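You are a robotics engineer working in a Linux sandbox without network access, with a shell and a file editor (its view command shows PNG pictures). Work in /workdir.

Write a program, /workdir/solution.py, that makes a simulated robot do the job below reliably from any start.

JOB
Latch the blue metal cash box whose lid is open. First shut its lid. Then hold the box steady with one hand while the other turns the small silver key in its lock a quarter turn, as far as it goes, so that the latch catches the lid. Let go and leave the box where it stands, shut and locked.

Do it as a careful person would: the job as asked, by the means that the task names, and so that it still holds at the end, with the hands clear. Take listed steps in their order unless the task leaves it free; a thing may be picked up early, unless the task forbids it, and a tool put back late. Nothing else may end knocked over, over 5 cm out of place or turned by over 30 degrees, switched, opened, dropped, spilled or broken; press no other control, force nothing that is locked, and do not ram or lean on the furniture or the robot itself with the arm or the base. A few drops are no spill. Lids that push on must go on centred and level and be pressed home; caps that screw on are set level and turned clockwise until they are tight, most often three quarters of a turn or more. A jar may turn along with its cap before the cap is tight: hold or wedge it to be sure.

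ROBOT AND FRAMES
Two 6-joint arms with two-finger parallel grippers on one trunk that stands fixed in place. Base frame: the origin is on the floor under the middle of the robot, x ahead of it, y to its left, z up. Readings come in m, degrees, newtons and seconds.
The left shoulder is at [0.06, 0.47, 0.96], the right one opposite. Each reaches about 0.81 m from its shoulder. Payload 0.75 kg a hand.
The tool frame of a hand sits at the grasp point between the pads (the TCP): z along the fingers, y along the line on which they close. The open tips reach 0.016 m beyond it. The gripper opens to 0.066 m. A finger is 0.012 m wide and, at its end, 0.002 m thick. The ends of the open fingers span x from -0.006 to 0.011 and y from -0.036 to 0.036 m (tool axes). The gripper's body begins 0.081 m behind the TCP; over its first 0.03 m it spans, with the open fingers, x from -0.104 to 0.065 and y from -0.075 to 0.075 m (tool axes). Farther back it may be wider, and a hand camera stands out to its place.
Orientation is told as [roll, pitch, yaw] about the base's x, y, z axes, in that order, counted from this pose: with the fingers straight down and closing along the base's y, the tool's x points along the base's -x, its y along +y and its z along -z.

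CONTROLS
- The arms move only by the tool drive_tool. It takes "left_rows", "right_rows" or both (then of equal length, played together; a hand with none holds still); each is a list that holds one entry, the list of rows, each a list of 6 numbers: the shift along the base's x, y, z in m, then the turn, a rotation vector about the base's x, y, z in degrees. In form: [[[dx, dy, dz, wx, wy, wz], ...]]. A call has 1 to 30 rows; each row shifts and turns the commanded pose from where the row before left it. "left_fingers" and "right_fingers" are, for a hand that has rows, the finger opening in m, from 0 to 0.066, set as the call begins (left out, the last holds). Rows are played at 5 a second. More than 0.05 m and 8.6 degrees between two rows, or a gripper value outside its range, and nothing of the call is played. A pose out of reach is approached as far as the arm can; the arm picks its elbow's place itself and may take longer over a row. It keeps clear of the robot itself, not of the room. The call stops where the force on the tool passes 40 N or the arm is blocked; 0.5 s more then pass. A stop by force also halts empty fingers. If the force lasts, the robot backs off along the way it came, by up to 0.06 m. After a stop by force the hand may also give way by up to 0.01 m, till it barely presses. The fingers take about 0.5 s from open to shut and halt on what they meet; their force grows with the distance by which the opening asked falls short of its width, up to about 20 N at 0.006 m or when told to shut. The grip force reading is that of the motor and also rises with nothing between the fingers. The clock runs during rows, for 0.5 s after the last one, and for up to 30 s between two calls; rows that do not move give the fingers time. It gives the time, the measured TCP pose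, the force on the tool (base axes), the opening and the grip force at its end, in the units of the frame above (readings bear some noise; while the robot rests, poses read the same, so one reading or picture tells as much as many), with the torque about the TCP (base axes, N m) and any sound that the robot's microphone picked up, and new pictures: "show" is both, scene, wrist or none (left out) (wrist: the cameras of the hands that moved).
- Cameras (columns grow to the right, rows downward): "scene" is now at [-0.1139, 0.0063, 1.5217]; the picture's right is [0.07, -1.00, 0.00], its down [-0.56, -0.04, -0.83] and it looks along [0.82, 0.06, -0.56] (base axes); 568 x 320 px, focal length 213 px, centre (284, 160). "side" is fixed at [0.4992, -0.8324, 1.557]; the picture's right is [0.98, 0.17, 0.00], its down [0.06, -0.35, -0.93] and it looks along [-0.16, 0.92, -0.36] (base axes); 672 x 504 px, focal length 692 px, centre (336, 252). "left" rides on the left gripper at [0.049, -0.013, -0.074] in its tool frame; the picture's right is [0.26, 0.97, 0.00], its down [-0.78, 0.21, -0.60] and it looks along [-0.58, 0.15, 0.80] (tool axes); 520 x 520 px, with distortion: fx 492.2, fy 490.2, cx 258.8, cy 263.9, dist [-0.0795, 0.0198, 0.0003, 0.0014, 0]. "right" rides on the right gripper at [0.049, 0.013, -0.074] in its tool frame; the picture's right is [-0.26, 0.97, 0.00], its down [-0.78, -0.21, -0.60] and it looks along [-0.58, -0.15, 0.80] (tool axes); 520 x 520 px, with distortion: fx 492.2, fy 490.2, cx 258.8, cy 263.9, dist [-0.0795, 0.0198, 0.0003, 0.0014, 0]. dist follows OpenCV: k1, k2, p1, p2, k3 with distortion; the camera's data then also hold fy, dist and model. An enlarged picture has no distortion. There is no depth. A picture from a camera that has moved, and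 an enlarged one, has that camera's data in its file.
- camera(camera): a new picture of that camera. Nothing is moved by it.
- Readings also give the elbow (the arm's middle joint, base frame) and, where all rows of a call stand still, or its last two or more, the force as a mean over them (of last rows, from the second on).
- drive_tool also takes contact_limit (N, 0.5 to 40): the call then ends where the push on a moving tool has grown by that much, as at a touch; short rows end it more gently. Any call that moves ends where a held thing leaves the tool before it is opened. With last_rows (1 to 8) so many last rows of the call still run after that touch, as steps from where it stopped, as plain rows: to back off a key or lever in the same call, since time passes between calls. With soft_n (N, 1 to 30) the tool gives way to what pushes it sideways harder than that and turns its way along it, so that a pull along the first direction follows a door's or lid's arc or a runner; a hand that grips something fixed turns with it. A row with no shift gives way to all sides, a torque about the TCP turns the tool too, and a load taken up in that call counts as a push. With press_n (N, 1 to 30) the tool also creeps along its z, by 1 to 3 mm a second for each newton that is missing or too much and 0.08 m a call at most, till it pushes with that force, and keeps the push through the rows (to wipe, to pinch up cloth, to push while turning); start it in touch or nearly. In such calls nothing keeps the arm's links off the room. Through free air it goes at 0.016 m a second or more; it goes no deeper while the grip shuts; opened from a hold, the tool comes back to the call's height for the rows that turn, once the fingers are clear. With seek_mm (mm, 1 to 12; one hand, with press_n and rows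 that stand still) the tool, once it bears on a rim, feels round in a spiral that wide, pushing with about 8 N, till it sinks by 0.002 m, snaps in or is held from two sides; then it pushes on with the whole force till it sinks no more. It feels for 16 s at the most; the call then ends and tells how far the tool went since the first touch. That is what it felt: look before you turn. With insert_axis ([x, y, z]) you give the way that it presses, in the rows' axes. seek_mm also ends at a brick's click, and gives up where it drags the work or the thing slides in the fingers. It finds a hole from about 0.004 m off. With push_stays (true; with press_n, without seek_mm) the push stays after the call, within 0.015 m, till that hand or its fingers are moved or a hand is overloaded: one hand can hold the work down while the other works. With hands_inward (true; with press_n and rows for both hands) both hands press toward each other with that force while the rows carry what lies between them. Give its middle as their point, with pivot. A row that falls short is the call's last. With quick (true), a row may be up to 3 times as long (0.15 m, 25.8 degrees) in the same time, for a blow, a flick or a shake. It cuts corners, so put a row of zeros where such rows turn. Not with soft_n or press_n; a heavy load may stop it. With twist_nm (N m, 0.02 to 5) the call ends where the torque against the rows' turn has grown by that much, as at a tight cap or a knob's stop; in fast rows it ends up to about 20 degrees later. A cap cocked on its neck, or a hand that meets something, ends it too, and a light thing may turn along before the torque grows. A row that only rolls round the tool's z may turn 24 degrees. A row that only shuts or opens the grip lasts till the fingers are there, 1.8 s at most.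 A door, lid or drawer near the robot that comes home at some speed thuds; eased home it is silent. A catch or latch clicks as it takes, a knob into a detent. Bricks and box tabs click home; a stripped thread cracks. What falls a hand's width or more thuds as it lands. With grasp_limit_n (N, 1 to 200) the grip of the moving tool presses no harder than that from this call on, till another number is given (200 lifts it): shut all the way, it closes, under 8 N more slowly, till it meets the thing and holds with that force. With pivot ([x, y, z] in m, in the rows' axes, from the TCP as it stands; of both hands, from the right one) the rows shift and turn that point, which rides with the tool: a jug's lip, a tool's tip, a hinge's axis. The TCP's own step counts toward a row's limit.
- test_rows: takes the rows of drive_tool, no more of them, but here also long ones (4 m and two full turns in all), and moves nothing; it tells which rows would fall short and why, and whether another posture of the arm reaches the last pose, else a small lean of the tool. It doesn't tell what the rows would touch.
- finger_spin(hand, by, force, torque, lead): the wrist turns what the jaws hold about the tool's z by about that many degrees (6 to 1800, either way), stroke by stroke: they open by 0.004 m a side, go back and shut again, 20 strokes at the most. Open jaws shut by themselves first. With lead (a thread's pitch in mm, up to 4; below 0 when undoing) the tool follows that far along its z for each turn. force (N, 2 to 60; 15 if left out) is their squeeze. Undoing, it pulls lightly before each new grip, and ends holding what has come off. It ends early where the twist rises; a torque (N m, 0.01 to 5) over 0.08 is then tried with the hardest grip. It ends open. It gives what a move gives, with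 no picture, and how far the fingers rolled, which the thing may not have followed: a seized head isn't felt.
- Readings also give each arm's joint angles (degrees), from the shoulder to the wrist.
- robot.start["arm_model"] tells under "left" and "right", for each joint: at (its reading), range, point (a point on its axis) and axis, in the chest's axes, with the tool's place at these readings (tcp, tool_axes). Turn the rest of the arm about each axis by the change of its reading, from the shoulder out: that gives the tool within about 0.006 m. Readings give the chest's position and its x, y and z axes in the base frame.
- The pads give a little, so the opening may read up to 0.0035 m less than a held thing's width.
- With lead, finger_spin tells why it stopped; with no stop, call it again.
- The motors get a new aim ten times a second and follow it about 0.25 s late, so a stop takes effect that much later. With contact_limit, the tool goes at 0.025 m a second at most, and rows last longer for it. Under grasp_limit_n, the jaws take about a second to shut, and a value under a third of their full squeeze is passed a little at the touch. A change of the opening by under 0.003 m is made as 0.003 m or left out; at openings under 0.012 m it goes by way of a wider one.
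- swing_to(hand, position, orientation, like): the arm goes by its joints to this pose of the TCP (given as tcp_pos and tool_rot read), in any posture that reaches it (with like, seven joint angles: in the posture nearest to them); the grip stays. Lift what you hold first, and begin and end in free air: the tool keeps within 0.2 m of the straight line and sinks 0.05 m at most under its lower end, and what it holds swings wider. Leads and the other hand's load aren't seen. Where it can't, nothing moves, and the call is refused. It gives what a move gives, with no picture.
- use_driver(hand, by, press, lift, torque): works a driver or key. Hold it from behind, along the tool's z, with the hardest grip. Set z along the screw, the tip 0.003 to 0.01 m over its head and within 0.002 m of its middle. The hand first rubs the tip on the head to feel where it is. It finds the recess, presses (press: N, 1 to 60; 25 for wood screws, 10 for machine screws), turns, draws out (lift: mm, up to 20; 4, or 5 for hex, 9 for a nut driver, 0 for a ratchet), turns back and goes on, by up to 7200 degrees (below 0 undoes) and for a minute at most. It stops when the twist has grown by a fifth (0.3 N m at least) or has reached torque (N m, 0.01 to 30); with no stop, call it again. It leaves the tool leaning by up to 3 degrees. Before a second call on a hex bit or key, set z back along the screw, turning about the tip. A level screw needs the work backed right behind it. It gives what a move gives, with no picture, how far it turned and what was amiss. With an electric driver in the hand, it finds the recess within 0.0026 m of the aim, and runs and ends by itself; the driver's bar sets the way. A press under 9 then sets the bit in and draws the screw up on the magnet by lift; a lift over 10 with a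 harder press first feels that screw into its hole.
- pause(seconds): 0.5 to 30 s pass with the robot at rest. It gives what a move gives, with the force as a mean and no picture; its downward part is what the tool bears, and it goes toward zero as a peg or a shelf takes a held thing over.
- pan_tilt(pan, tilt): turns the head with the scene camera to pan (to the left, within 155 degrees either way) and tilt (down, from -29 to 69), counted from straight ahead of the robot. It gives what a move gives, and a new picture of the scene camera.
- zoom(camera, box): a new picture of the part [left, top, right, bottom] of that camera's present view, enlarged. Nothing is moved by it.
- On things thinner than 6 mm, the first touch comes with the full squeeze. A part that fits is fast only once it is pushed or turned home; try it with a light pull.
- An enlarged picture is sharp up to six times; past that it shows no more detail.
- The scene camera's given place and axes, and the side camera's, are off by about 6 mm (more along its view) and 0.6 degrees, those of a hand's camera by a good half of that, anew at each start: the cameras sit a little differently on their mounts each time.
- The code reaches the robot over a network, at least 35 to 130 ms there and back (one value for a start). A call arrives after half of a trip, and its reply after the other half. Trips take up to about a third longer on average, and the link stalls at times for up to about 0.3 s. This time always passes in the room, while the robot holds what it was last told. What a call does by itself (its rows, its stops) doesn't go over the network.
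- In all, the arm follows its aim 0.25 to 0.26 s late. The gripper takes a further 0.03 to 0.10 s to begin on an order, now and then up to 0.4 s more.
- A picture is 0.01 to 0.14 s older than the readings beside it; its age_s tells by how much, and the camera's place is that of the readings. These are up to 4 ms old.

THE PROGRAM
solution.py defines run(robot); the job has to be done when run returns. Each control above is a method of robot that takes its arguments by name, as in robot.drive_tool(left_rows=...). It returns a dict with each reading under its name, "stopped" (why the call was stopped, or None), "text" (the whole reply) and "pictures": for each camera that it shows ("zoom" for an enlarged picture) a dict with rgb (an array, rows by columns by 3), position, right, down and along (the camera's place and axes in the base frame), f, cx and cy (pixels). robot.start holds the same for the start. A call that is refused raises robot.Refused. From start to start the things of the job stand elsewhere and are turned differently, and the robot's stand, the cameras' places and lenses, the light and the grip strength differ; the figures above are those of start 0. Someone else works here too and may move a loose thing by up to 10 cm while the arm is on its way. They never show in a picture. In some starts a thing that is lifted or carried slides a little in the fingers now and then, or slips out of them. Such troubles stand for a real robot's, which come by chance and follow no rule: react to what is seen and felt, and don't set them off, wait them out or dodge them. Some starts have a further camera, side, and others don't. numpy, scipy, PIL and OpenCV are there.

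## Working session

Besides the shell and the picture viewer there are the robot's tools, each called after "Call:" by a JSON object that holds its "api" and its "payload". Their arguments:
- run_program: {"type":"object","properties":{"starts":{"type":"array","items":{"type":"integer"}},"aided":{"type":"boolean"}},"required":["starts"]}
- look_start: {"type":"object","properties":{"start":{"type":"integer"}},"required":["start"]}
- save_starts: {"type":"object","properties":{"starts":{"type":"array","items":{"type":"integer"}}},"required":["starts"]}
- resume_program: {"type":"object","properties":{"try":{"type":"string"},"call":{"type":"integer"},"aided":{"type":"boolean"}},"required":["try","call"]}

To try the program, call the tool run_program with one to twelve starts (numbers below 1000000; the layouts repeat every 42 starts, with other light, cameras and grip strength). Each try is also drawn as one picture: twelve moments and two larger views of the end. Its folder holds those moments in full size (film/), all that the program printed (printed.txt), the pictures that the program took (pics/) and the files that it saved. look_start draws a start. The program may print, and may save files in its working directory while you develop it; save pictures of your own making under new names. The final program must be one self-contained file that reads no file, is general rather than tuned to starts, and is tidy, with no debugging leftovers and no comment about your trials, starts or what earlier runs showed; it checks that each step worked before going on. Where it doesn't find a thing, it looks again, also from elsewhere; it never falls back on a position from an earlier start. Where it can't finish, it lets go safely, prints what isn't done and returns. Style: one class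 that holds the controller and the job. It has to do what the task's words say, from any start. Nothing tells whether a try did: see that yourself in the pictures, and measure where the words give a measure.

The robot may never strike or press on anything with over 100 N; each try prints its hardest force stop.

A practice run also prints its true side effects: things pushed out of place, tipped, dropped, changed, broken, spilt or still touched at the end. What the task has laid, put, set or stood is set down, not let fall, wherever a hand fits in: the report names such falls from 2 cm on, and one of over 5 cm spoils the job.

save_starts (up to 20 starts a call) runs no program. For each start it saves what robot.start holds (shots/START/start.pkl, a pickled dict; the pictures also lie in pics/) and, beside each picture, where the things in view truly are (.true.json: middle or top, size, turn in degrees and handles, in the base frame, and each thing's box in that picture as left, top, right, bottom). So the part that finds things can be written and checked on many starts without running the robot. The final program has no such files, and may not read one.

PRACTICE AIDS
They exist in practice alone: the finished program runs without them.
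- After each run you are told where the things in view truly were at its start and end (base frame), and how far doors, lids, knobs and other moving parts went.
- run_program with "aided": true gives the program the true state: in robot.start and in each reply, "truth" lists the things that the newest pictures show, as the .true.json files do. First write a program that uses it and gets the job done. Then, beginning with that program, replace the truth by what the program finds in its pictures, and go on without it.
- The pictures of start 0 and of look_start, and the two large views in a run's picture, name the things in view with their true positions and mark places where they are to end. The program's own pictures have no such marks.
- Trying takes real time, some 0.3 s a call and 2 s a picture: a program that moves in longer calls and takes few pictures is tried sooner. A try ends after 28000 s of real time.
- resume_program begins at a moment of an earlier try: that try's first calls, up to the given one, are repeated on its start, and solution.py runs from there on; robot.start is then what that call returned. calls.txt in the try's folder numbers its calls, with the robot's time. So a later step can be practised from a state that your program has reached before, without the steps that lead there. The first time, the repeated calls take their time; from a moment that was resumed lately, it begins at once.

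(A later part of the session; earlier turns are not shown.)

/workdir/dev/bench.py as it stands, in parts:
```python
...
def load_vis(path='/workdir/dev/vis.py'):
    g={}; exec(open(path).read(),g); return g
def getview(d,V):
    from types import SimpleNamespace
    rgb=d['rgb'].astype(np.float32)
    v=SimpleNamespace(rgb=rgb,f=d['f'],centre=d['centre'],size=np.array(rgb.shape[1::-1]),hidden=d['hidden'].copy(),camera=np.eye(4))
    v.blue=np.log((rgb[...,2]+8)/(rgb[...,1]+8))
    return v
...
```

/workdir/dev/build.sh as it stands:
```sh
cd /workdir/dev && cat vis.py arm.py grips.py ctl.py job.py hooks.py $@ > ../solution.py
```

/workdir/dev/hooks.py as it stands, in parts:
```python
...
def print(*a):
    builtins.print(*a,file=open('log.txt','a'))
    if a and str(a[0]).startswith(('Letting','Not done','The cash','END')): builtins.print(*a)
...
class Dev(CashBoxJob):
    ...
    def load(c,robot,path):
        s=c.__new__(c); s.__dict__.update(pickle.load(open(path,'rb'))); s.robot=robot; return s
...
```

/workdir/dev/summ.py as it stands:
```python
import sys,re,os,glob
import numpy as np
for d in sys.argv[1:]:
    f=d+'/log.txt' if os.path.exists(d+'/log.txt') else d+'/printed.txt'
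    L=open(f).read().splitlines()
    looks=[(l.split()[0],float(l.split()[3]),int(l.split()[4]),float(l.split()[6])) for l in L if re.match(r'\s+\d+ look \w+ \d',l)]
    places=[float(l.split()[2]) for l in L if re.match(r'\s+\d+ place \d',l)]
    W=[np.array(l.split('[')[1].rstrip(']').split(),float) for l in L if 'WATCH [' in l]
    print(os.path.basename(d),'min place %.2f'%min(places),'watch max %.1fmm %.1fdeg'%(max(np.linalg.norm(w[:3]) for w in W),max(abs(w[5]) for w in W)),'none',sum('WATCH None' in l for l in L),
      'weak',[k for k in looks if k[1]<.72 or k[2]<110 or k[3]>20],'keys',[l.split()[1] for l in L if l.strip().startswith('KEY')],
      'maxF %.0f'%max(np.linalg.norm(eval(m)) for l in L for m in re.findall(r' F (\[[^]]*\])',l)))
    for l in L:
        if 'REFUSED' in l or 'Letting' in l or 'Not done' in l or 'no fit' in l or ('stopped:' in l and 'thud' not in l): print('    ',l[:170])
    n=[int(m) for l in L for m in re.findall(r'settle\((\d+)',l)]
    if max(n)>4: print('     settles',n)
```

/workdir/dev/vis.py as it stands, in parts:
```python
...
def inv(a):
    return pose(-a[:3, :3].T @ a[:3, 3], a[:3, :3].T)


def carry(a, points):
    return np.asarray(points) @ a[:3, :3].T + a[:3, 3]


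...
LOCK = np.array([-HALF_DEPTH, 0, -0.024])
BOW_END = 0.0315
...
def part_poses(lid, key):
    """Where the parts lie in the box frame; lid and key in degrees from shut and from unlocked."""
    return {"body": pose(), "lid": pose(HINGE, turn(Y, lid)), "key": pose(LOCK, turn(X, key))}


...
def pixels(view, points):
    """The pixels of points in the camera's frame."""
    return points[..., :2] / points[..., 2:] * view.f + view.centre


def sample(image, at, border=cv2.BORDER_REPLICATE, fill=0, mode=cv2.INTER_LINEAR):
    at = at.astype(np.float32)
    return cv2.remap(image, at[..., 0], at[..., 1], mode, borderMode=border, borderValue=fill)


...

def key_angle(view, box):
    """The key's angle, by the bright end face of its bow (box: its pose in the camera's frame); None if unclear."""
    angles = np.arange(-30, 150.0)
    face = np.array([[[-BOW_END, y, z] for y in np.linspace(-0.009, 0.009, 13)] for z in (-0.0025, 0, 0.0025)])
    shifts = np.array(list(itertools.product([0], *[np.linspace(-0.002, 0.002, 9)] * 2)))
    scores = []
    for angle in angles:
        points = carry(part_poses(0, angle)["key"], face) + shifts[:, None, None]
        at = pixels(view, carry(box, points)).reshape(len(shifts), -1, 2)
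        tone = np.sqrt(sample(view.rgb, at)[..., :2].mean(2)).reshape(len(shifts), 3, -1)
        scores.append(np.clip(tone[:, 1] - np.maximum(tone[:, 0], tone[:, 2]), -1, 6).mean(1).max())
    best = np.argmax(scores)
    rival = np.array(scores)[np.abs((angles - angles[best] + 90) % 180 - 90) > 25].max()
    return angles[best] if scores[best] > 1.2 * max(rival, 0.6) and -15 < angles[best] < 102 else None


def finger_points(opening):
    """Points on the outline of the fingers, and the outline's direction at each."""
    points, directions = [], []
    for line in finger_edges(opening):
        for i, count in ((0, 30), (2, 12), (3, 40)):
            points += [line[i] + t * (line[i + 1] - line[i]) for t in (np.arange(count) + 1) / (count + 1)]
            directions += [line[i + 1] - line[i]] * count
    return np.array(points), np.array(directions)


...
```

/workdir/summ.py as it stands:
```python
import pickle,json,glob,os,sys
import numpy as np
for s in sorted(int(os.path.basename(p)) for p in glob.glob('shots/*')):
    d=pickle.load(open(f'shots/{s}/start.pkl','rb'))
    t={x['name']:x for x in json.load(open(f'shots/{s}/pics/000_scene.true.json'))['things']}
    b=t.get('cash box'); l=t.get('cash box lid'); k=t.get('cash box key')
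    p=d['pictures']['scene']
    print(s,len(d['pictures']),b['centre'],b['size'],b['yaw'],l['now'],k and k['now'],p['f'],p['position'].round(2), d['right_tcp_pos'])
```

View /tmp/m.png

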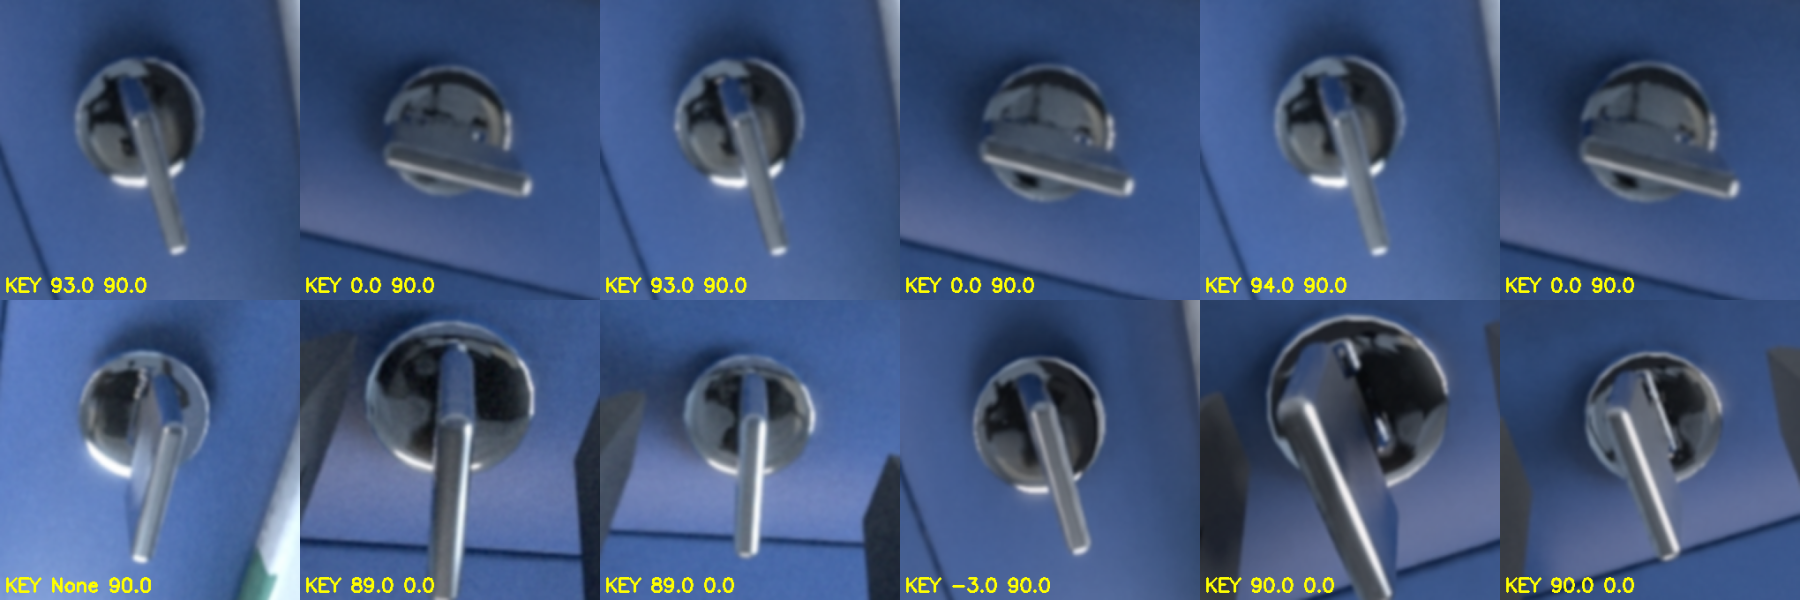

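```bash
cd /workdir/dev; cat > t34.py <<'E'
from bench import *
import itertools
from multiprocessing import Pool
cv2.setNumThreads(1)
V=load_vis(); globals().update({k:V[k] for k in ('carry','part_poses','pixels','sample','BOW_END','inv','LOCK')})
angles=np.arange(-30,150.)
def feats(v,box):
    face=np.array([[[-BOW_END,y,z] for y in np.linspace(-0.009,0.009,13)] for z in (-0.0025,0,0.0025)])
    shifts=np.array(list(itertools.product([0],*[np.linspace(-0.002,0.002,9)]*2)))
    out=[]
    for a in angles:
        pts=carry(part_poses(0,a)['key'],face)+shifts[:,None,None]
        at=pixels(v,carry(box,pts)).reshape(len(shifts),-1,2)
        out.append(np.dstack([sample(v.rgb,at),sample(v.paint,at)]).reshape(len(shifts),3,-1,4))
    return np.array(out)
def variants(F):
    c=np.sqrt(F[...,:3]); p=F[...,3]; tone=c[...,:2].mean(-1); blue=np.log((F[...,2]+8)/(F[...,1]+8))
    ridge=np.clip(tone[:,:,1]-np.maximum(tone[:,:,0],tone[:,:,2]),-1,6)
    dl=np.linalg.norm(c[:,:,1]-c[:,:,0],axis=-1); dr=np.linalg.norm(c[:,:,1]-c[:,:,2],axis=-1)
    both=np.minimum(dl,dr); grey=-p[:,:,1]
    S={'old':ridge,'both':np.minimum(both,2),'both+grey':np.tanh(both/1.5)+grey,'both*grey':np.tanh(both/1.5)*(1+grey)/2,
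       'ridge+grey':np.tanh(ridge)+grey,'all':(np.tanh(both/1.5)+np.tanh(ridge)*.5)*(1+grey)/2, 'sum*grey':(np.tanh(dl/1.5)+np.tanh(dr/1.5)+np.tanh(ridge))/3*(1+grey)/2}
    return {k:s.mean(2).max(1) for k,s in S.items()}
def work(f):
    d=pickle.load(open(f,'rb'))
    if not d['what'].startswith('look') or 'key' not in d['truth'] or d['match']<.75: return None
    box=d['state'][0]; cam=inv(box)[:3,3]-LOCK
    if cam[0]>-.05 or np.linalg.norm(cam)>.17 or d['truth']['lid']>1 or abs(d['state'][1])>3: return None
    v=getview(d,V); V['mark_paint'](v,np.ones(v.hidden.shape,bool))
    return f,90-d['truth']['key'],variants(feats(v,box)),d['state'][2]
if __name__=='__main__':
    R=[r for r in Pool(2).map(work,sorted(glob.glob('/workdir/runs/01[4-9]_*/fit_*.pkl')),8) if r]
    pickle.dump(R,open('/tmp/keys.pkl','wb')); np.set_printoptions(precision=2,suppress=True,linewidth=200)
    print(len(R))
    for k in R[0][2]:
        E=[];M=[];B=[]
        for f,t,S,_ in R:
            s=S[k]; b=s.argmax(); e=(angles[b]-t+90)%180-90
            far=np.abs((angles-t+90)%180-90)>25
            E.append(e); M.append(s[~far].max()-s[far].max()); B.append(s[b])
        E=np.array(E); T=np.array([r[1] for r in R])
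        print(k,'wrong',(abs(E)>12).sum(),'err@0',np.percentile(E[T<5],[0,5,50,95,100]),'err@90',np.percentile(E[T>85],[0,5,50,95,100]),'margin',np.percentile(M,[0,2,10,50]),'best',np.percentile(B,[0,5,50]))
E
OMP_NUM_THREADS=1 OPENBLAS_NUM_THREADS=1 python3 t34.py
```

```text
188
old wrong 8 err@0 [-87.  -37.3  -1.    2.   89. ] err@90 [-2. -1.  0.  0.  1.] margin [-0.6  -0.08  0.28  2.26] best [1.39 1.63 3.18]
both wrong 21 err@0 [-15.  -8.  -2.   3.  23.] err@90 [-28.  -18.9  -5.   -2.   30. ] margin [-0.04  0.    0.07  0.25] best [1.82 1.9  2.  ]
both+grey wrong 2 err@0 [-13.  -8.   0.   9.  17.] err@90 [-9.  -6.9  0.   4.9  8. ] margin [0.1  0.13 0.16 0.33] best [1.83 1.87 1.93]
both*grey wrong 2 err@0 [-13.   -8.    0.    8.1  11. ] err@90 [-9. -6.  0.  5. 14.] margin [0.07 0.08 0.11 0.19] best [0.84 0.88 0.94]
ridge+grey wrong 6 err@0 [-16.  -11.1  -2.    3.   16. ] err@90 [-7. -6.  0.  8. 12.] margin [0.24 0.43 0.52 0.78] best [1.45 1.53 1.73]
all wrong 8 err@0 [-15.  -12.   -1.    4.1  17. ] err@90 [-6. -6.  0.  8. 10.] margin [0.12 0.2  0.27 0.44] best [1.03 1.12 1.26]
sum*grey wrong 6 err@0 [-15.  -11.1  -1.    3.   16. ] err@90 [-8. -6.  0.  8. 10.] margin [0.06 0.12 0.16 0.28] best [0.71 0.76 0.86]
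```

```bash
cd /workdir/dev; python3 - <<'E'
s=open('t34.py').read()
a=s.index("    S={'old'"); b=s.index("    return {k:s.mean")
s=s[:a]+"""    S={f'r+{k}g':ridge+k*grey for k in (1,2,3,5,8)}
    S.update({f'r*g':(ridge+1.5)*(1+grey)/2,'r*g2':(ridge+3)*(1+grey)/2})
"""+s[b:]
open('t34.py','w').write(s)
E
OMP_NUM_THREADS=1 OPENBLAS_NUM_THREADS=1 python3 t34.py
```

```text
188
r+1g wrong 0 err@0 [-11.  -9.  -2.   2.   5.] err@90 [-2.  -1.   0.   0.9  1. ] margin [0.37 0.61 0.85 2.65] best [2.3  2.5  3.83]
r+2g wrong 1 err@0 [-11.   -6.1  -2.    2.   15. ] err@90 [-2. -1.  0.  1.  1.] margin [0.53 0.84 1.23 2.63] best [3.23 3.42 4.59]
r+3g wrong 1 err@0 [-12.   -6.1  -1.    3.1  15. ] err@90 [-3. -2.  0.  1.  3.] margin [0.64 1.04 1.43 2.64] best [4.12 4.38 5.41]
r+5g wrong 2 err@0 [-12.  -5.  -1.   4.  17.] err@90 [-3.  -2.   0.   3.9  7. ] margin [0.69 1.06 1.57 2.3 ] best [5.69 6.12 6.85]
r+8g wrong 5 err@0 [-12.   -5.2  -1.    3.   17. ] err@90 [-14.   -2.9   0.    8.9  16. ] margin [0.04 0.64 1.21 2.51] best [7.73 8.27 9.42]
r*g wrong 1 err@0 [-12.   -7.1  -1.    2.   15. ] err@90 [-3. -2.  0.  1.  3.] margin [0.33 0.5  0.87 1.95] best [2.66 2.88 3.92]
r*g2 wrong 1 err@0 [-12.   -6.1  -1.    3.1  15. ] err@90 [-5.  -2.   0.   2.9  4. ] margin [0.42 0.64 1.08 1.96] best [4.12 4.35 5.18]
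```

```bash
cd /workdir/dev; python3 - <<'E'
s=open('vis.py').read()
a=s.index("def key_angle(view, box):"); b=s.index("def finger_points(")
s=s[:a]+'''def key_angle(view, box):
    """The key's angle, by the end face of its bow, which is bare metal and brighter than what lies beside it
    (box: its pose in the camera's frame); None if that is unclear."""
    angles = np.arange(-30, 150.0)
    face = np.array([[[-BOW_END, y, z] for y in np.linspace(-0.009, 0.009, 13)] for z in (-0.0025, 0, 0.0025)])
    shifts = np.array(list(itertools.product([0], *[np.linspace(-0.002, 0.002, 9)] * 2)))
    scores = []
    for angle in angles:
        points = carry(part_poses(0, angle)["key"], face) + shifts[:, None, None]
        at = pixels(view, carry(box, points))
        tone = np.sqrt(sample(view.rgb, at.reshape(len(shifts), -1, 2))[..., :2].mean(2)).reshape(at.shape[:3])
        ridge = np.clip(tone[:, 1] - np.maximum(tone[:, 0], tone[:, 2]), -1, 6)
        scores.append((ridge - 1.5 * sample(view.paint, at[:, 1])).mean(1).max())
    best = np.argmax(scores)
    rival = np.array(scores)[np.abs((angles - angles[best] + 90) % 180 - 90) > 25].max()
    return angles[best] if scores[best] > max(rival + 0.25, 2) and -20 < angles[best] < 102 else None


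'''+s[b:]
open('vis.py','w').write(s)
E
cat > t35.py <<'E'
from bench import *
from multiprocessing import Pool
cv2.setNumThreads(1)
V=load_vis()
def work(r):
    f,t,_,_=r; d=pickle.load(open(f,'rb')); v=getview(d,V); V['mark_paint'](v,np.ones(v.hidden.shape,bool))
    return f,t,V['key_angle'](v,d['state'][0])
R=Pool(2).map(work,pickle.load(open('/tmp/keys.pkl','rb')))
print(len(R),[(f[14:],t,a) for f,t,a in R if a is None or abs(a-t)>(7 if t<80 else 2)])
E
OMP_NUM_THREADS=1 OPENBLAS_NUM_THREADS=1 python3 t35.py; sh build.sh
```

```text
188 [('015_start26/fit_053.pkl', 0.0, np.float64(-9.0)), ('015_start5/fit_057.pkl', 0.0, np.float64(-11.0)), ('017_start11/fit_179.pkl', 39.7, np.float64(49.0)), ('017_start11/fit_183.pkl', 39.6, np.float64(51.0)), ('017_start16/fit_177.pkl', 38.8, np.float64(31.0)), ('017_start17/fit_139.pkl', 0.29999999999999716, np.float64(-10.0)), ('018_start24/fit_057.pkl', 0.0, None), ('019_start12/fit_057.pkl', 0.0, np.float64(-10.0)), ('019_start33/fit_056.pkl', 0.0, np.float64(-11.0))]
```

Call:
{"api": "run_program", "payload": {"starts": [30,422,426,431,439,451,425,435,446,450], "aided": true}}

```text
start 30: the program ran to its end; ended at 127 s after 83 calls; force stops 0; side effects: none; picture: runs/020_start30/film.png
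truly, at the start (base frame, m): cash box lid middle [0.574, 0.068, 1.092], turned to 105.0 degrees (shut 0.0, open 105.0); cash box middle [0.46, 0.069, 0.994], turned -90.0 degrees; cash box key middle [0.376, 0.073, 0.994], turned to 90.0 degrees (shut 0.0, open 90.0); sponge middle [0.4, 0.68, 0.936]; stock card middle [0.64, 0.53, 0.92], turned -90.0 degrees; pen test card middle [0.64, 0.36, 0.92], turned -87.0 degrees; unsealed ruler middle [0.44, 0.815, 0.921], turned -93.0 degrees; rubber stamp middle [0.64, 0.66, 0.959], turned -90.0 degrees
truly, at the end (base frame, m): cash box lid middle [0.458, 0.069, 1.037], turned to -0.0 degrees (shut 0.0, open 105.0); cash box middle [0.461, 0.07, 0.994], turned -90.0 degrees; cash box key middle [0.377, 0.073, 1.0], turned to 0.0 degrees (shut 0.0, open 90.0); sponge middle [0.4, 0.68, 0.936]; stock card middle [0.64, 0.53, 0.92], turned -90.0 degrees; pen test card middle [0.64, 0.36, 0.92], turned -87.0 degrees; rubber stamp middle [0.64, 0.66, 0.959], turned -90.0 degrees; unsealed ruler middle [0.44, 0.815, 0.921], turned -93.0 degrees
truly, parts that move: cash box lid turns from 0 (shut) to 105 (open) degrees: 105 at the start, -0 to 105 on the way, -0 at the end; cash box key turns from 0 (shut) to 90 (open) degrees: 90 at the start, -0 to 90 on the way, 0 at the end
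The cash box is shut and locked.
END 83 125.0 {'lid': -0.0, 'box': [0.461, 0.07, 0.994, -90.0], 'key': 0.0}

start 422: the program ran to its end; ended at 140 s after 91 calls; force stops 0; side effects: none; picture: runs/020_start422/film.png
truly, at the start (base frame, m): cash box lid middle [0.657, -0.084, 1.092], turned to 105.0 degrees (shut 0.0, open 105.0); cash box middle [0.578, -0.002, 0.994], turned -135.0 degrees; cash box key middle [0.521, 0.06, 0.994], turned to 90.0 degrees (shut 0.0, open 90.0); pen button middle [0.433, -0.661, 1.088], slid to -0.0 (shut 0.0, open 0.007); pen button middle [0.459, -0.645, 1.088], slid to -0.0 (shut 0.0, open 0.007); pen button middle [0.417, -0.677, 1.088], slid to -0.0 (shut 0.0, open 0.007); pen button middle [0.476, -0.631, 1.088], slid to -0.0 (shut 0.0, open 0.007); pen button middle [0.399, -0.688, 1.088], slid to -0.0 (shut 0.0, open 0.007); pen button middle [0.485, -0.623, 1.088], slid to -0.0 (shut 0.0, open 0.007); pocket clip middle [0.47, -0.624, 1.055], turned to -0.0 degrees (shut 0.0, open 7.0); pen button middle [0.505, -0.604, 1.088], slid to -0.0 (shut 0.0, open 0.007); pocket clip middle [0.429, -0.665, 1.054], turned to -0.0 degrees (shut 0.0, open 7.0); pocket clip middle [0.48, -0.625, 1.054], turned to -0.0 degrees (shut 0.0, open 7.0); pen button middle [0.387, -0.706, 1.088], slid to -0.0 (shut 0.0, open 0.007); pen button middle [0.469, -0.658, 1.088], slid to -0.0 (shut 0.0, open 0.007); pen button middle [0.496, -0.634, 1.088], slid to -0.0 (shut 0.0, open 0.007)
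truly, at the end (base frame, m): cash box lid middle [0.576, -0.001, 1.037], turned to -0.0 degrees (shut 0.0, open 105.0); cash box middle [0.579, -0.002, 0.994], turned -135.0 degrees; cash box key middle [0.521, 0.059, 1.0], turned to 0.0 degrees (shut 0.0, open 90.0); pen button middle [0.433, -0.661, 1.088], slid to -0.0 (shut 0.0, open 0.007); pen button middle [0.459, -0.645, 1.088], slid to -0.0 (shut 0.0, open 0.007); pen button middle [0.476, -0.631, 1.088], slid to -0.0 (shut 0.0, open 0.007); pen button middle [0.417, -0.677, 1.088], slid to -0.0 (shut 0.0, open 0.007); pen button middle [0.485, -0.623, 1.088], slid to -0.0 (shut 0.0, open 0.007); pen button middle [0.399, -0.688, 1.088], slid to -0.0 (shut 0.0, open 0.007); pen button middle [0.505, -0.604, 1.088], slid to -0.0 (shut 0.0, open 0.007); pen button middle [0.387, -0.706, 1.088], slid to -0.0 (shut 0.0, open 0.007); pen button middle [0.469, -0.658, 1.088], slid to -0.0 (shut 0.0, open 0.007); pen button middle [0.496, -0.634, 1.088], slid to -0.0 (shut 0.0, open 0.007); pen button middle [0.489, -0.646, 1.088], slid to -0.0 (shut 0.0, open 0.007); pen button middle [0.433, -0.692, 1.088], slid to -0.0 (shut 0.0, open 0.007); pen button middle [0.452, -0.681, 1.088], slid to -0.0 (shut 0.0, open 0.007)
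truly, parts that move: cash box lid turns from 0 (shut) to 105 (open) degrees: 105 at the start, -0 to 105 on the way, -0 at the end; cash box key turns from 0 (shut) to 90 (open) degrees: 90 at the start, -0 to 90 on the way, 0 at the end; pen button slides from 0 (shut) to 7 (open) mm: -0 at the start, -0 to -0 on the way, -0 at the end; pocket clip turns from 0 (shut) to 7 (open) degrees: -0 at the start, -0 to -0 on the way, -0 at the end; pocket clip turns from 0 (shut) to 7 (open) degrees: -0 at the start, -0 to -0 on the way, -0 at the end; pocket clip turns from 0 (shut) to 7 (open) degrees: -0 at the start, -0 to -0 on the way, -0 at the end; pocket clip turns from 0 (shut) to 7 (open) degrees: -0 at the start, -0 to -0 on the way, -0 at the end; pocket clip turns from 0 (shut) to 7 (open) degrees: -0 at the start, -0 to -0 on the way, -0 at the end
The cash box is shut and locked.
END 90 137.7 {'lid': -0.0, 'box': [0.579, -0.002, 0.994, -135.0], 'key': 0.0}

start 426: the program ran to its end; ended at 138 s after 92 calls; force stops 0; side effects: none; picture: runs/020_start426/film.png
truly, at the start (base frame, m): cash box lid middle [0.594, -0.147, 1.092], turned to 105.0 degrees (shut 0.0, open 105.0); cash box middle [0.515, -0.065, 0.994], turned -135.0 degrees; cash box key middle [0.458, -0.003, 0.994], turned to 90.0 degrees (shut 0.0, open 90.0); pen button middle [0.433, -0.661, 1.088], slid to -0.0 (shut 0.0, open 0.007); pen button middle [0.459, -0.645, 1.088], slid to -0.0 (shut 0.0, open 0.007); pen button middle [0.476, -0.631, 1.088], slid to -0.0 (shut 0.0, open 0.007); pen button middle [0.399, -0.688, 1.088], slid to -0.0 (shut 0.0, open 0.007); pen button middle [0.485, -0.623, 1.088], slid to -0.0 (shut 0.0, open 0.007);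 pocket clip middle [0.47, -0.624, 1.055], turned to -0.0 degrees (shut 0.0, open 7.0); pen button middle [0.505, -0.604, 1.088], slid to -0.0 (shut 0.0, open 0.007); pocket clip middle [0.429, -0.665, 1.054], turned to -0.0 degrees (shut 0.0, open 7.0); pocket clip middle [0.48, -0.625, 1.054], turned to -0.0 degrees (shut 0.0, open 7.0); pen button middle [0.387, -0.706, 1.088], slid to -0.0 (shut 0.0, open 0.007); pen button middle [0.496, -0.634, 1.088], slid to -0.0 (shut 0.0, open 0.007); pen button middle [0.489, -0.646, 1.088], slid to -0.0 (shut 0.0, open 0.007); pen button middle [0.433, -0.692, 1.088], slid to -0.0 (shut 0.0, open 0.007)
truly, at the end (base frame, m): cash box lid middle [0.512, -0.063, 1.037], turned to -0.0 degrees (shut 0.0, open 105.0); cash box middle [0.514, -0.064, 0.994], turned -135.0 degrees; cash box key middle [0.456, -0.003, 1.0], turned to 0.0 degrees (shut 0.0, open 90.0); pen button middle [0.433, -0.661, 1.088], slid to -0.0 (shut 0.0, open 0.007); pen button middle [0.459, -0.645, 1.088], slid to -0.0 (shut 0.0, open 0.007); pen button middle [0.476, -0.631, 1.088], slid to -0.0 (shut 0.0, open 0.007); pen button middle [0.417, -0.677, 1.088], slid to -0.0 (shut 0.0, open 0.007); pen button middle [0.485, -0.623, 1.088], slid to -0.0 (shut 0.0, open 0.007); pen button middle [0.399, -0.688, 1.088], slid to -0.0 (shut 0.0, open 0.007); pen button middle [0.505, -0.604, 1.088], slid to -0.0 (shut 0.0, open 0.007); pen button middle [0.387, -0.706, 1.088], slid to -0.0 (shut 0.0, open 0.007); pen button middle [0.496, -0.634, 1.088], slid to -0.0 (shut 0.0, open 0.007); pen button middle [0.433, -0.692, 1.088], slid to -0.0 (shut 0.0, open 0.007); gel pen middle [0.435, -0.659, 1.013], turned -47.0 degrees; gel pen middle [0.457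, -0.644, 1.013], turned 36.0 degrees; gel pen middle [0.472, -0.628, 1.014], turned -145.0 degrees
truly, parts that move: cash box lid turns from 0 (shut) to 105 (open) degrees: 105 at the start, -0 to 105 on the way, -0 at the end; cash box key turns from 0 (shut) to 90 (open) degrees: 90 at the start, -0 to 90 on the way, 0 at the end; pen button slides from 0 (shut) to 7 (open) mm: -0 at the start, -0 to -0 on the way, -0 at the end; pocket clip turns from 0 (shut) to 7 (open) degrees: -0 at the start, -0 to -0 on the way, -0 at the end; pocket clip turns from 0 (shut) to 7 (open) degrees: -0 at the start, -0 to -0 on the way, -0 at the end; pocket clip turns from 0 (shut) to 7 (open) degrees: -0 at the start, -0 to -0 on the way, -0 at the end; pocket clip turns from 0 (shut) to 7 (open) degrees: -0 at the start, -0 to -0 on the way, -0 at the end; pocket clip turns from 0 (shut) to 7 (open) degrees: -0 at the start, -0 to -0 on the way, -0 at the end
The cash box is shut and locked.
END 90 135.3 {'lid': -0.0, 'box': [0.514, -0.064, 0.994, -135.0], 'key': 0.0}

start 431: the program ran to its end; ended at 140 s after 83 calls; force stops 0; side effects: none; picture: runs/020_start431/film.png
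truly, at the start (base frame, m): cash box lid middle [0.656, -0.092, 1.092], turned to 105.0 degrees (shut 0.0, open 105.0); cash box middle [0.576, -0.011, 0.994], turned -135.0 degrees; cash box key middle [0.52, 0.052, 0.994], turned to 90.0 degrees (shut 0.0, open 90.0); pen button middle [0.505, -0.674, 1.088], slid to -0.0 (shut 0.0, open 0.007); pen button middle [0.485, -0.693, 1.088], slid to -0.0 (shut 0.0, open 0.007); pen button middle [0.476, -0.702, 1.088], slid to -0.0 (shut 0.0, open 0.007); pen button middle [0.459, -0.716, 1.088], slid to -0.0 (shut 0.0, open 0.007); pen button middle [0.433, -0.732, 1.088], slid to -0.0 (shut 0.0, open 0.007); pen button middle [0.417, -0.747, 1.088], slid to -0.0 (shut 0.0, open 0.007); pen button middle [0.399, -0.759, 1.088], slid to -0.0 (shut 0.0, open 0.007); pen button middle [0.496, -0.705, 1.088], slid to -0.0 (shut 0.0, open 0.007); gel pen middle [0.505, -0.671, 1.013], turned 91.0 degrees; pen button middle [0.517, -0.693, 1.088], slid to -0.0 (shut 0.0, open 0.007); gel pen middle [0.485, -0.688, 1.013], turned -49.0 degrees; gel pen middle [0.472, -0.699, 1.014], turned -145.0 degrees; gel pen middle [0.457, -0.715, 1.013], turned 36.0 degrees
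truly, at the end (base frame, m): cash box lid middle [0.574, -0.01, 1.037], turned to -0.0 degrees (shut 0.0, open 105.0); cash box middle [0.577, -0.01, 0.994], turned -134.0 degrees; cash box key middle [0.518, 0.05, 1.0], turned to 0.0 degrees (shut 0.0, open 90.0); pen button middle [0.505, -0.674, 1.088], slid to -0.0 (shut 0.0, open 0.007); pen button middle [0.485, -0.693, 1.088], slid to -0.0 (shut 0.0, open 0.007); pen button middle [0.476, -0.702, 1.088], slid to -0.0 (shut 0.0, open 0.007); pen button middle [0.459, -0.716, 1.088], slid to -0.0 (shut 0.0, open 0.007); pen button middle [0.433, -0.732, 1.088], slid to -0.0 (shut 0.0, open 0.007); pen button middle [0.417, -0.747, 1.088], slid to -0.0 (shut 0.0, open 0.007); pen button middle [0.496, -0.705, 1.088], slid to -0.0 (shut 0.0, open 0.007); pen button middle [0.399, -0.759, 1.088], slid to -0.0 (shut 0.0, open 0.007); gel pen middle [0.505, -0.671, 1.013], turned 91.0 degrees; gel pen middle [0.485, -0.688, 1.013], turned -49.0 degrees; pen button middle [0.517, -0.693, 1.088], slid to -0.0 (shut 0.0, open 0.007); gel pen middle [0.472, -0.699, 1.014], turned -145.0 degrees; gel pen middle [0.457, -0.715, 1.013], turned 36.0 degrees
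truly, parts that move: cash box lid turns from 0 (shut) to 105 (open) degrees: 105 at the start, -0 to 105 on the way, -0 at the end; cash box key turns from 0 (shut) to 90 (open) degrees: 90 at the start, -0 to 90 on the way, 0 at the end; pen button slides from 0 (shut) to 7 (open) mm: -0 at the start, -0 to -0 on the way, -0 at the end; hang flap turns from 0 (shut) to 150 (open) degrees: -1.8 at the start, -1.8 to -1.8 on the way, -1.8 at the end
The cash box is shut and locked.
END 82 137.2 {'lid': -0.0, 'box': [0.577, -0.01, 0.994, -134.0], 'key': 0.0}

start 439: the program ran to its end; ended at 132 s after 85 calls; force stops 0; side effects: none; picture: runs/020_start439/film.png
truly, at the start (base frame, m): cash box lid middle [0.691, -0.121, 1.092], turned to 105.0 degrees (shut 0.0, open 105.0); cash box middle [0.612, -0.039, 0.994], turned -135.0 degrees; cash box key middle [0.555, 0.023, 0.994], turned to 90.0 degrees (shut 0.0, open 90.0); pen button middle [0.47, -0.688, 1.088], slid to -0.0 (shut 0.0, open 0.007); pen button middle [0.503, -0.661, 1.088], slid to -0.0 (shut 0.0, open 0.007); pen button middle [0.488, -0.677, 1.088], slid to -0.0 (shut 0.0, open 0.007); pen button middle [0.457, -0.706, 1.088], slid to -0.0 (shut 0.0, open 0.007); pen button middle [0.53, -0.645, 1.088], slid to -0.0 (shut 0.0, open 0.007); pen button middle [0.445, -0.723, 1.088], slid to -0.0 (shut 0.0, open 0.007); pen button middle [0.546, -0.631, 1.088], slid to -0.0 (shut 0.0, open 0.007); pocket clip middle [0.541, -0.624, 1.055], turned to -0.0 degrees (shut 0.0, open 7.0); pen button middle [0.556, -0.623, 1.088], slid to -0.0 (shut 0.0, open 0.007); pen button middle [0.504, -0.692, 1.088], slid to -0.0 (shut 0.0, open 0.007); gel pen middle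 [0.474, -0.686, 1.013], turned -136.0 degrees; pocket clip middle [0.533, -0.65, 1.054], turned to -0.0 degrees (shut 0.0, open 7.0); pocket clip middle [0.551, -0.625, 1.054], turned to -0.0 degrees (shut 0.0, open 7.0)
truly, at the end (base frame, m): cash box lid middle [0.612, -0.037, 1.037], turned to -0.0 degrees (shut 0.0, open 105.0); cash box middle [0.615, -0.038, 0.994], turned -135.0 degrees; cash box key middle [0.557, 0.023, 1.0], turned to 0.0 degrees (shut 0.0, open 90.0); pen button middle [0.47, -0.688, 1.088], slid to -0.0 (shut 0.0, open 0.007); pen button middle [0.503, -0.661, 1.088], slid to -0.0 (shut 0.0, open 0.007); pen button middle [0.488, -0.677, 1.088], slid to -0.0 (shut 0.0, open 0.007); pen button middle [0.457, -0.706, 1.088], slid to -0.0 (shut 0.0, open 0.007); pen button middle [0.53, -0.645, 1.088], slid to -0.0 (shut 0.0, open 0.007); pen button middle [0.445, -0.723, 1.088], slid to -0.0 (shut 0.0, open 0.007); pen button middle [0.546, -0.631, 1.088], slid to -0.0 (shut 0.0, open 0.007); pen button middle [0.556, -0.623, 1.088], slid to -0.0 (shut 0.0, open 0.007); pen button middle [0.504, -0.692, 1.088], slid to -0.0 (shut 0.0, open 0.007); gel pen middle [0.474, -0.686, 1.013], turned -136.0 degrees; pen button middle [0.54, -0.658, 1.088], slid to -0.0 (shut 0.0, open 0.007); gel pen middle [0.491, -0.672, 1.013], turned -138.0 degrees; gel pen middle [0.506, -0.659, 1.013], turned -47.0 degrees
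truly, parts that move: cash box lid turns from 0 (shut) to 105 (open) degrees: 105 at the start, -0 to 105 on the way, -0 at the end; cash box key turns from 0 (shut) to 90 (open) degrees: 90 at the start, -0 to 90 on the way, 0 at the end; pen button slides from 0 (shut) to 7 (open) mm: -0 at the start, -0 to -0 on the way, -0 at the end; pocket clip turns from 0 (shut) to 7 (open) degrees: -0 at the start, -0 to -0 on the way, -0 at the end; pocket clip turns from 0 (shut) to 7 (open) degrees: -0 at the start, -0 to -0 on the way, -0 at the end; pocket clip turns from 0 (shut) to 7 (open) degrees: -0 at the start, -0 to -0 on the way, -0 at the end; pocket clip turns from 0 (shut) to 7 (open) degrees: -0 at the start, -0 to -0 on the way, -0 at the end; pocket clip turns from 0 (shut) to 7 (open) degrees: -0 at the start, -0 to -0 on the way, -0 at the end
The cash box is shut and locked.
END 85 130.0 {'lid': -0.0, 'box': [0.615, -0.038, 0.994, -135.0], 'key': 0.0}

start 451: the program ran to its end; ended at 141 s after 86 calls; force stops 0; side effects: none; picture: runs/020_start451/film.png
truly, at the start (base frame, m): cash box lid middle [0.725, -0.158, 1.092], turned to 105.0 degrees (shut 0.0, open 105.0); cash box middle [0.645, -0.076, 0.994], turned -135.0 degrees; cash box key middle [0.588, -0.014, 0.994], turned to 90.0 degrees (shut 0.0, open 90.0); pen button middle [0.541, -0.688, 1.088], slid to -0.0 (shut 0.0, open 0.007); pocket clip middle [0.538, -0.682, 1.054], turned to -0.0 degrees (shut 0.0, open 7.0); pen button middle [0.528, -0.706, 1.088], slid to -0.0 (shut 0.0, open 0.007); pen button middle [0.559, -0.677, 1.088], slid to -0.0 (shut 0.0, open 0.007); pen button middle [0.516, -0.723, 1.088], slid to -0.0 (shut 0.0, open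 0.007); pocket clip middle [0.555, -0.67, 1.055], turned to -0.0 degrees (shut 0.0, open 7.0); pen button middle [0.574, -0.661, 1.088], slid to -0.0 (shut 0.0, open 0.007); pocket clip middle [0.57, -0.665, 1.054], turned to -0.0 degrees (shut 0.0, open 7.0); pen button middle [0.601, -0.645, 1.088], slid to -0.0 (shut 0.0, open 0.007); gel pen middle [0.544, -0.686, 1.013], turned -136.0 degrees; gel pen middle [0.53, -0.703, 1.013], turned -78.0 degrees; gel pen middle [0.515, -0.717, 1.014], turned -123.0 degrees; pen button middle [0.55, -0.719, 1.088], slid to -0.0 (shut 0.0, open 0.007)
truly, at the end (base frame, m): cash box lid middle [0.643, -0.075, 1.037], turned to -0.0 degrees (shut 0.0, open 105.0); cash box middle [0.646, -0.076, 0.994], turned -135.0 degrees; cash box key middle [0.588, -0.015, 1.0], turned to 0.0 degrees (shut 0.0, open 90.0); pen button middle [0.541, -0.688, 1.088], slid to -0.0 (shut 0.0, open 0.007); pocket clip middle [0.538, -0.682, 1.054], turned to -0.0 degrees (shut 0.0, open 7.0); pen button middle [0.528, -0.706, 1.088], slid to -0.0 (shut 0.0, open 0.007); pen button middle [0.559, -0.677, 1.088], slid to -0.0 (shut 0.0, open 0.007); pen button middle [0.516, -0.723, 1.088], slid to -0.0 (shut 0.0, open 0.007); pocket clip middle [0.555, -0.67, 1.055], turned to -0.0 degrees (shut 0.0, open 7.0); pen button middle [0.574, -0.661, 1.088], slid to -0.0 (shut 0.0, open 0.007); pen button middle [0.601, -0.645, 1.088], slid to -0.0 (shut 0.0, open 0.007); gel pen middle [0.544, -0.686, 1.013], turned -136.0 degrees; gel pen middle [0.53, -0.703, 1.013], turned -78.0 degrees; gel pen middle [0.515, -0.717, 1.014], turned -123.0 degrees; pen button middle [0.55, -0.719, 1.088], slid to -0.0 (shut 0.0, open 0.007); pen button middle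 [0.575, -0.692, 1.088], slid to -0.0 (shut 0.0, open 0.007)
truly, parts that move: cash box lid turns from 0 (shut) to 105 (open) degrees: 105 at the start, -0 to 105 on the way, -0 at the end; cash box key turns from 0 (shut) to 90 (open) degrees: 90 at the start, -0 to 90 on the way, 0 at the end; pen button slides from 0 (shut) to 7 (open) mm: -0 at the start, -0 to -0 on the way, -0 at the end; pocket clip turns from 0 (shut) to 7 (open) degrees: -0 at the start, -0 to -0 on the way, -0 at the end; pocket clip turns from 0 (shut) to 7 (open) degrees: -0 at the start, -0 to -0 on the way, -0 at the end; pocket clip turns from 0 (shut) to 7 (open) degrees: -0 at the start, -0 to -0 on the way, -0 at the end; pocket clip turns from 0 (shut) to 7 (open) degrees: -0 at the start, -0 to -0 on the way, -0 at the end; pocket clip turns from 0 (shut) to 7 (open) degrees: -0 at the start, -0 to -0 on the way, -0 at the end
The cash box is shut and locked.
END 86 138.2 {'lid': -0.0, 'box': [0.646, -0.076, 0.994, -135.0], 'key': 0.0}

start 425: the program ran to its end; ended at 129 s after 82 calls; force stops 0; side effects: none; picture: runs/020_start425/film.png
truly, at the start (base frame, m): cash box lid middle [0.663, -0.151, 1.092], turned to 105.0 degrees (shut 0.0, open 105.0); cash box middle [0.549, -0.15, 0.994], turned -90.0 degrees; cash box key middle [0.465, -0.146, 0.994], turned to 90.0 degrees (shut 0.0, open 90.0); sponge middle [0.35, 0.63, 0.936]; stock card middle [0.59, 0.48, 0.92], turned -90.0 degrees; rubber stamp middle [0.59, 0.61, 0.959], turned -90.0 degrees; unsealed ruler middle [0.39, 0.765, 0.921], turned -93.0 degrees; pen test card middle [0.59, 0.31, 0.92], turned -87.0 degrees; unsealed ruler middle [0.39, 0.82, 0.921], turned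 -86.0 degrees
truly, at the end (base frame, m): cash box lid middle [0.547, -0.146, 1.037], turned to -0.0 degrees (shut 0.0, open 105.0); cash box middle [0.549, -0.145, 0.994], turned -91.0 degrees; cash box key middle [0.465, -0.142, 1.0], turned to 0.0 degrees (shut 0.0, open 90.0); sponge middle [0.35, 0.63, 0.936]; stock card middle [0.59, 0.48, 0.92], turned -90.0 degrees; rubber stamp middle [0.59, 0.61, 0.959], turned -90.0 degrees; unsealed ruler middle [0.39, 0.765, 0.921], turned -93.0 degrees; pen test card middle [0.59, 0.31, 0.92], turned -87.0 degrees; unsealed ruler middle [0.39, 0.82, 0.921], turned -86.0 degrees
truly, parts that move: cash box lid turns from 0 (shut) to 105 (open) degrees: 105 at the start, -0 to 105 on the way, -0 at the end; cash box key turns from 0 (shut) to 90 (open) degrees: 90 at the start, -0 to 90 on the way, 0 at the end; hang flap turns from 0 (shut) to 150 (open) degrees: -1.8 at the start, -1.8 to -1.8 on the way, -1.8 at the end
The cash box is shut and locked.
END 82 126.5 {'lid': -0.0, 'box': [0.549, -0.145, 0.994, -91.0], 'key': 0.0}

start 435: the program ran to its end; ended at 144 s after 90 calls; force stops 0; side effects: none; picture: runs/020_start435/film.png
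truly, at the start (base frame, m): cash box lid middle [0.671, -0.151, 1.092], turned to 105.0 degrees (shut 0.0, open 105.0); cash box middle [0.557, -0.15, 0.994], turned -90.0 degrees; cash box key middle [0.473, -0.146, 0.994], turned to 90.0 degrees (shut 0.0, open 90.0); sponge middle [0.35, 0.63, 0.936]; stock card middle [0.59, 0.48, 0.92], turned -90.0 degrees; rubber stamp middle [0.59, 0.61, 0.959], turned -90.0 degrees; pen test card middle [0.59, 0.31, 0.92], turned -87.0 degrees
truly, at the end (base frame, m): cash box lid middle [0.555, -0.147, 1.037], turned to -0.0 degrees (shut 0.0, open 105.0); cash box middle [0.557, -0.146, 0.994], turned -90.0 degrees; cash box key middle [0.473, -0.143, 1.0], turned to 0.0 degrees (shut 0.0, open 90.0); stock card middle [0.59, 0.48, 0.92], turned -90.0 degrees; rubber stamp middle [0.59, 0.61, 0.959], turned -90.0 degrees; pen test card middle [0.59, 0.31, 0.92], turned -87.0 degrees
truly, parts that move: cash box lid turns from 0 (shut) to 105 (open) degrees: 105 at the start, -0 to 105 on the way, -0 at the end; cash box key turns from 0 (shut) to 90 (open) degrees: 90 at the start, -0 to 90 on the way, 0 at the end; hang flap turns from 0 (shut) to 150 (open) degrees: -1.8 at the start, -1.8 to -1.8 on the way, -1.8 at the end
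The cash box is shut and locked.
END 90 141.2 {'lid': -0.0, 'box': [0.557, -0.146, 0.994, -90.0], 'key': 0.0}

start 446: the program ran to its end; ended at 128 s after 82 calls; force stops 0; side effects: none; picture: runs/020_start446/film.png
truly, at the start (base frame, m): cash box lid middle [0.674, -0.11, 1.092], turned to 105.0 degrees (shut 0.0, open 105.0); cash box middle [0.56, -0.109, 0.994], turned -90.0 degrees; cash box key middle [0.476, -0.105, 0.994], turned to 90.0 degrees (shut 0.0, open 90.0); sponge middle [0.5, 0.78, 0.936]
truly, at the end (base frame, m): cash box lid middle [0.557, -0.107, 1.037], turned to -0.0 degrees (shut 0.0, open 105.0); cash box middle [0.559, -0.105, 0.994], turned -91.0 degrees; cash box key middle [0.475, -0.102, 1.0], turned to 0.0 degrees (shut 0.0, open 90.0); sponge middle [0.5, 0.78, 0.936]
truly, parts that move: cash box lid turns from 0 (shut) to 105 (open) degrees: 105 at the start, -0 to 105 on the way, -0 at the end; cash box key turns from 0 (shut) to 90 (open) degrees: 90 at the start, -0 to 90 on the way, 0 at the end; pen button slides from 0 (shut) to 7 (open) mm: -0 at the start, -0 to -0 on the way, -0 at the end; hang flap turns from 0 (shut) to 150 (open) degrees: -1.8 at the start, -1.8 to -1.8 on the way, -1.8 at the end
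The cash box is shut and locked.
END 82 125.6 {'lid': -0.0, 'box': [0.559, -0.105, 0.994, -91.0], 'key': 0.0}

start 450: the program ran to its end; ended at 139 s after 89 calls; force stops 0; side effects: none; picture: runs/020_start450/film.png
truly, at the start (base frame, m): cash box lid middle [0.574, 0.068, 1.092], turned to 105.0 degrees (shut 0.0, open 105.0); cash box middle [0.46, 0.069, 0.994], turned -90.0 degrees; cash box key middle [0.376, 0.073, 0.994], turned to 90.0 degrees (shut 0.0, open 90.0); sponge middle [0.4, 0.68, 0.936]; stock card middle [0.64, 0.53, 0.92], turned -90.0 degrees; pen test card middle [0.64, 0.36, 0.92], turned -87.0 degrees; unsealed ruler middle [0.44, 0.815, 0.921], turned -93.0 degrees; rubber stamp middle [0.64, 0.66, 0.959], turned -90.0 degrees
truly, at the end (base frame, m): cash box lid middle [0.458, 0.067, 1.037], turned to -0.0 degrees (shut 0.0, open 105.0); cash box middle [0.461, 0.069, 0.994], turned -90.0 degrees; cash box key middle [0.377, 0.071, 1.0], turned to 0.0 degrees (shut 0.0, open 90.0); sponge middle [0.4, 0.68, 0.936]; stock card middle [0.64, 0.53, 0.92], turned -90.0 degrees; pen test card middle [0.64, 0.36, 0.92], turned -87.0 degrees; rubber stamp middle [0.64, 0.66, 0.959], turned -90.0 degrees; unsealed ruler middle [0.44, 0.815, 0.921], turned -93.0 degrees
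truly, parts that move: cash box lid turns from 0 (shut) to 105 (open) degrees: 105 at the start, -0 to 105 on the way, -0 at the end; cash box key turns from 0 (shut) to 90 (open) degrees: 90 at the start, -0 to 90 on the way, 0 at the end; hang flap turns from 0 (shut) to 150 (open) degrees: -1.8 at the start, -1.8 to -1.8 on the way, -1.8 at the end
The cash box is shut and locked.
END 89 137.0 {'lid': -0.0, 'box': [0.461, 0.069, 0.994, -90.0], 'key': 0.0}
```

```bash
cd /workdir/dev; python3 summ.py ../runs/020_* | cut -c1-200
```

```text
020_start30 min place 0.92 watch max 1.2mm 0.3deg none 0 weak [] keys ['-4.0', '90.0', '89.0'] maxF 25
020_start422 min place 0.90 watch max 1.0mm 0.4deg none 0 weak [] keys ['-4.0', '89.0', '89.0'] maxF 26
        REFUSED swing_to it found no way there; nothing moved {'hand': 'right', 'position': [0.5274606178813942, -0.21502137837882346, 1.2057010287693766], 'like': [14.5997919
020_start425 min place 0.88 watch max 5.2mm 0.7deg none 0 weak [] keys ['-3.0', '90.0', '90.0'] maxF 29
        call 66 drive_tool t 104.3 stopped: None {'right hand out of reach, approached as far as the arm can': "row 1 (row 1: the arm can't take that pose from this posture; s
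020_start426 min place 0.89 watch max 0.8mm 0.8deg none 0 weak [] keys ['0.0', '89.0', '89.0'] maxF 21
        REFUSED swing_to it found no way there; nothing moved {'hand': 'right', 'position': [0.4683011370847717, -0.27736723589633633, 1.1986743192999123], 'like': [6.12616182
        REFUSED swing_to it found no way there; nothing moved {'hand': 'right', 'position': [0.4774427995809911, -0.2804279222158838, 1.1904020621713598], 'like': [5.273593603
020_start431 min place 0.89 watch max 1.0mm 1.0deg none 0 weak [] keys ['-5.0', '89.0', '89.0'] maxF 22
        REFUSED swing_to it found no way there; nothing moved {'hand': 'right', 'position': [0.5523565286475969, -0.22753551390804228, 1.1380077515288245], 'like': [12.4188920
        call 68 drive_tool t 115.8 stopped: None {'left hand out of reach, approached as far as the arm can': "row 1 (row 1: the arm can't take that pose from this posture; sh
020_start435 min place 0.90 watch max 5.2mm 0.5deg none 0 weak [] keys ['-1.0', '90.0', '90.0'] maxF 27
     settles [2, 5, 1, 2, 1, 1, 1]
020_start439 min place 0.87 watch max 2.1mm 0.3deg none 0 weak [] keys ['-3.0', '90.0', '90.0'] maxF 22
020_start446 min place 0.89 watch max 4.4mm 0.4deg none 0 weak [] keys ['-2.0', '90.0', '90.0'] maxF 32
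020_start450 min place 0.37 watch max 1.2mm 0.1deg none 1 weak [] keys ['-2.0', '90.0', '90.0'] maxF 27
     settles [2, 1, 1, 1, 1, 6, 3]
020_start451 min place 0.87 watch max 0.6mm 0.5deg none 0 weak [('24', 0.84, 92, 1.0)] keys ['-2.0', '90.0', '90.0'] maxF 22
```

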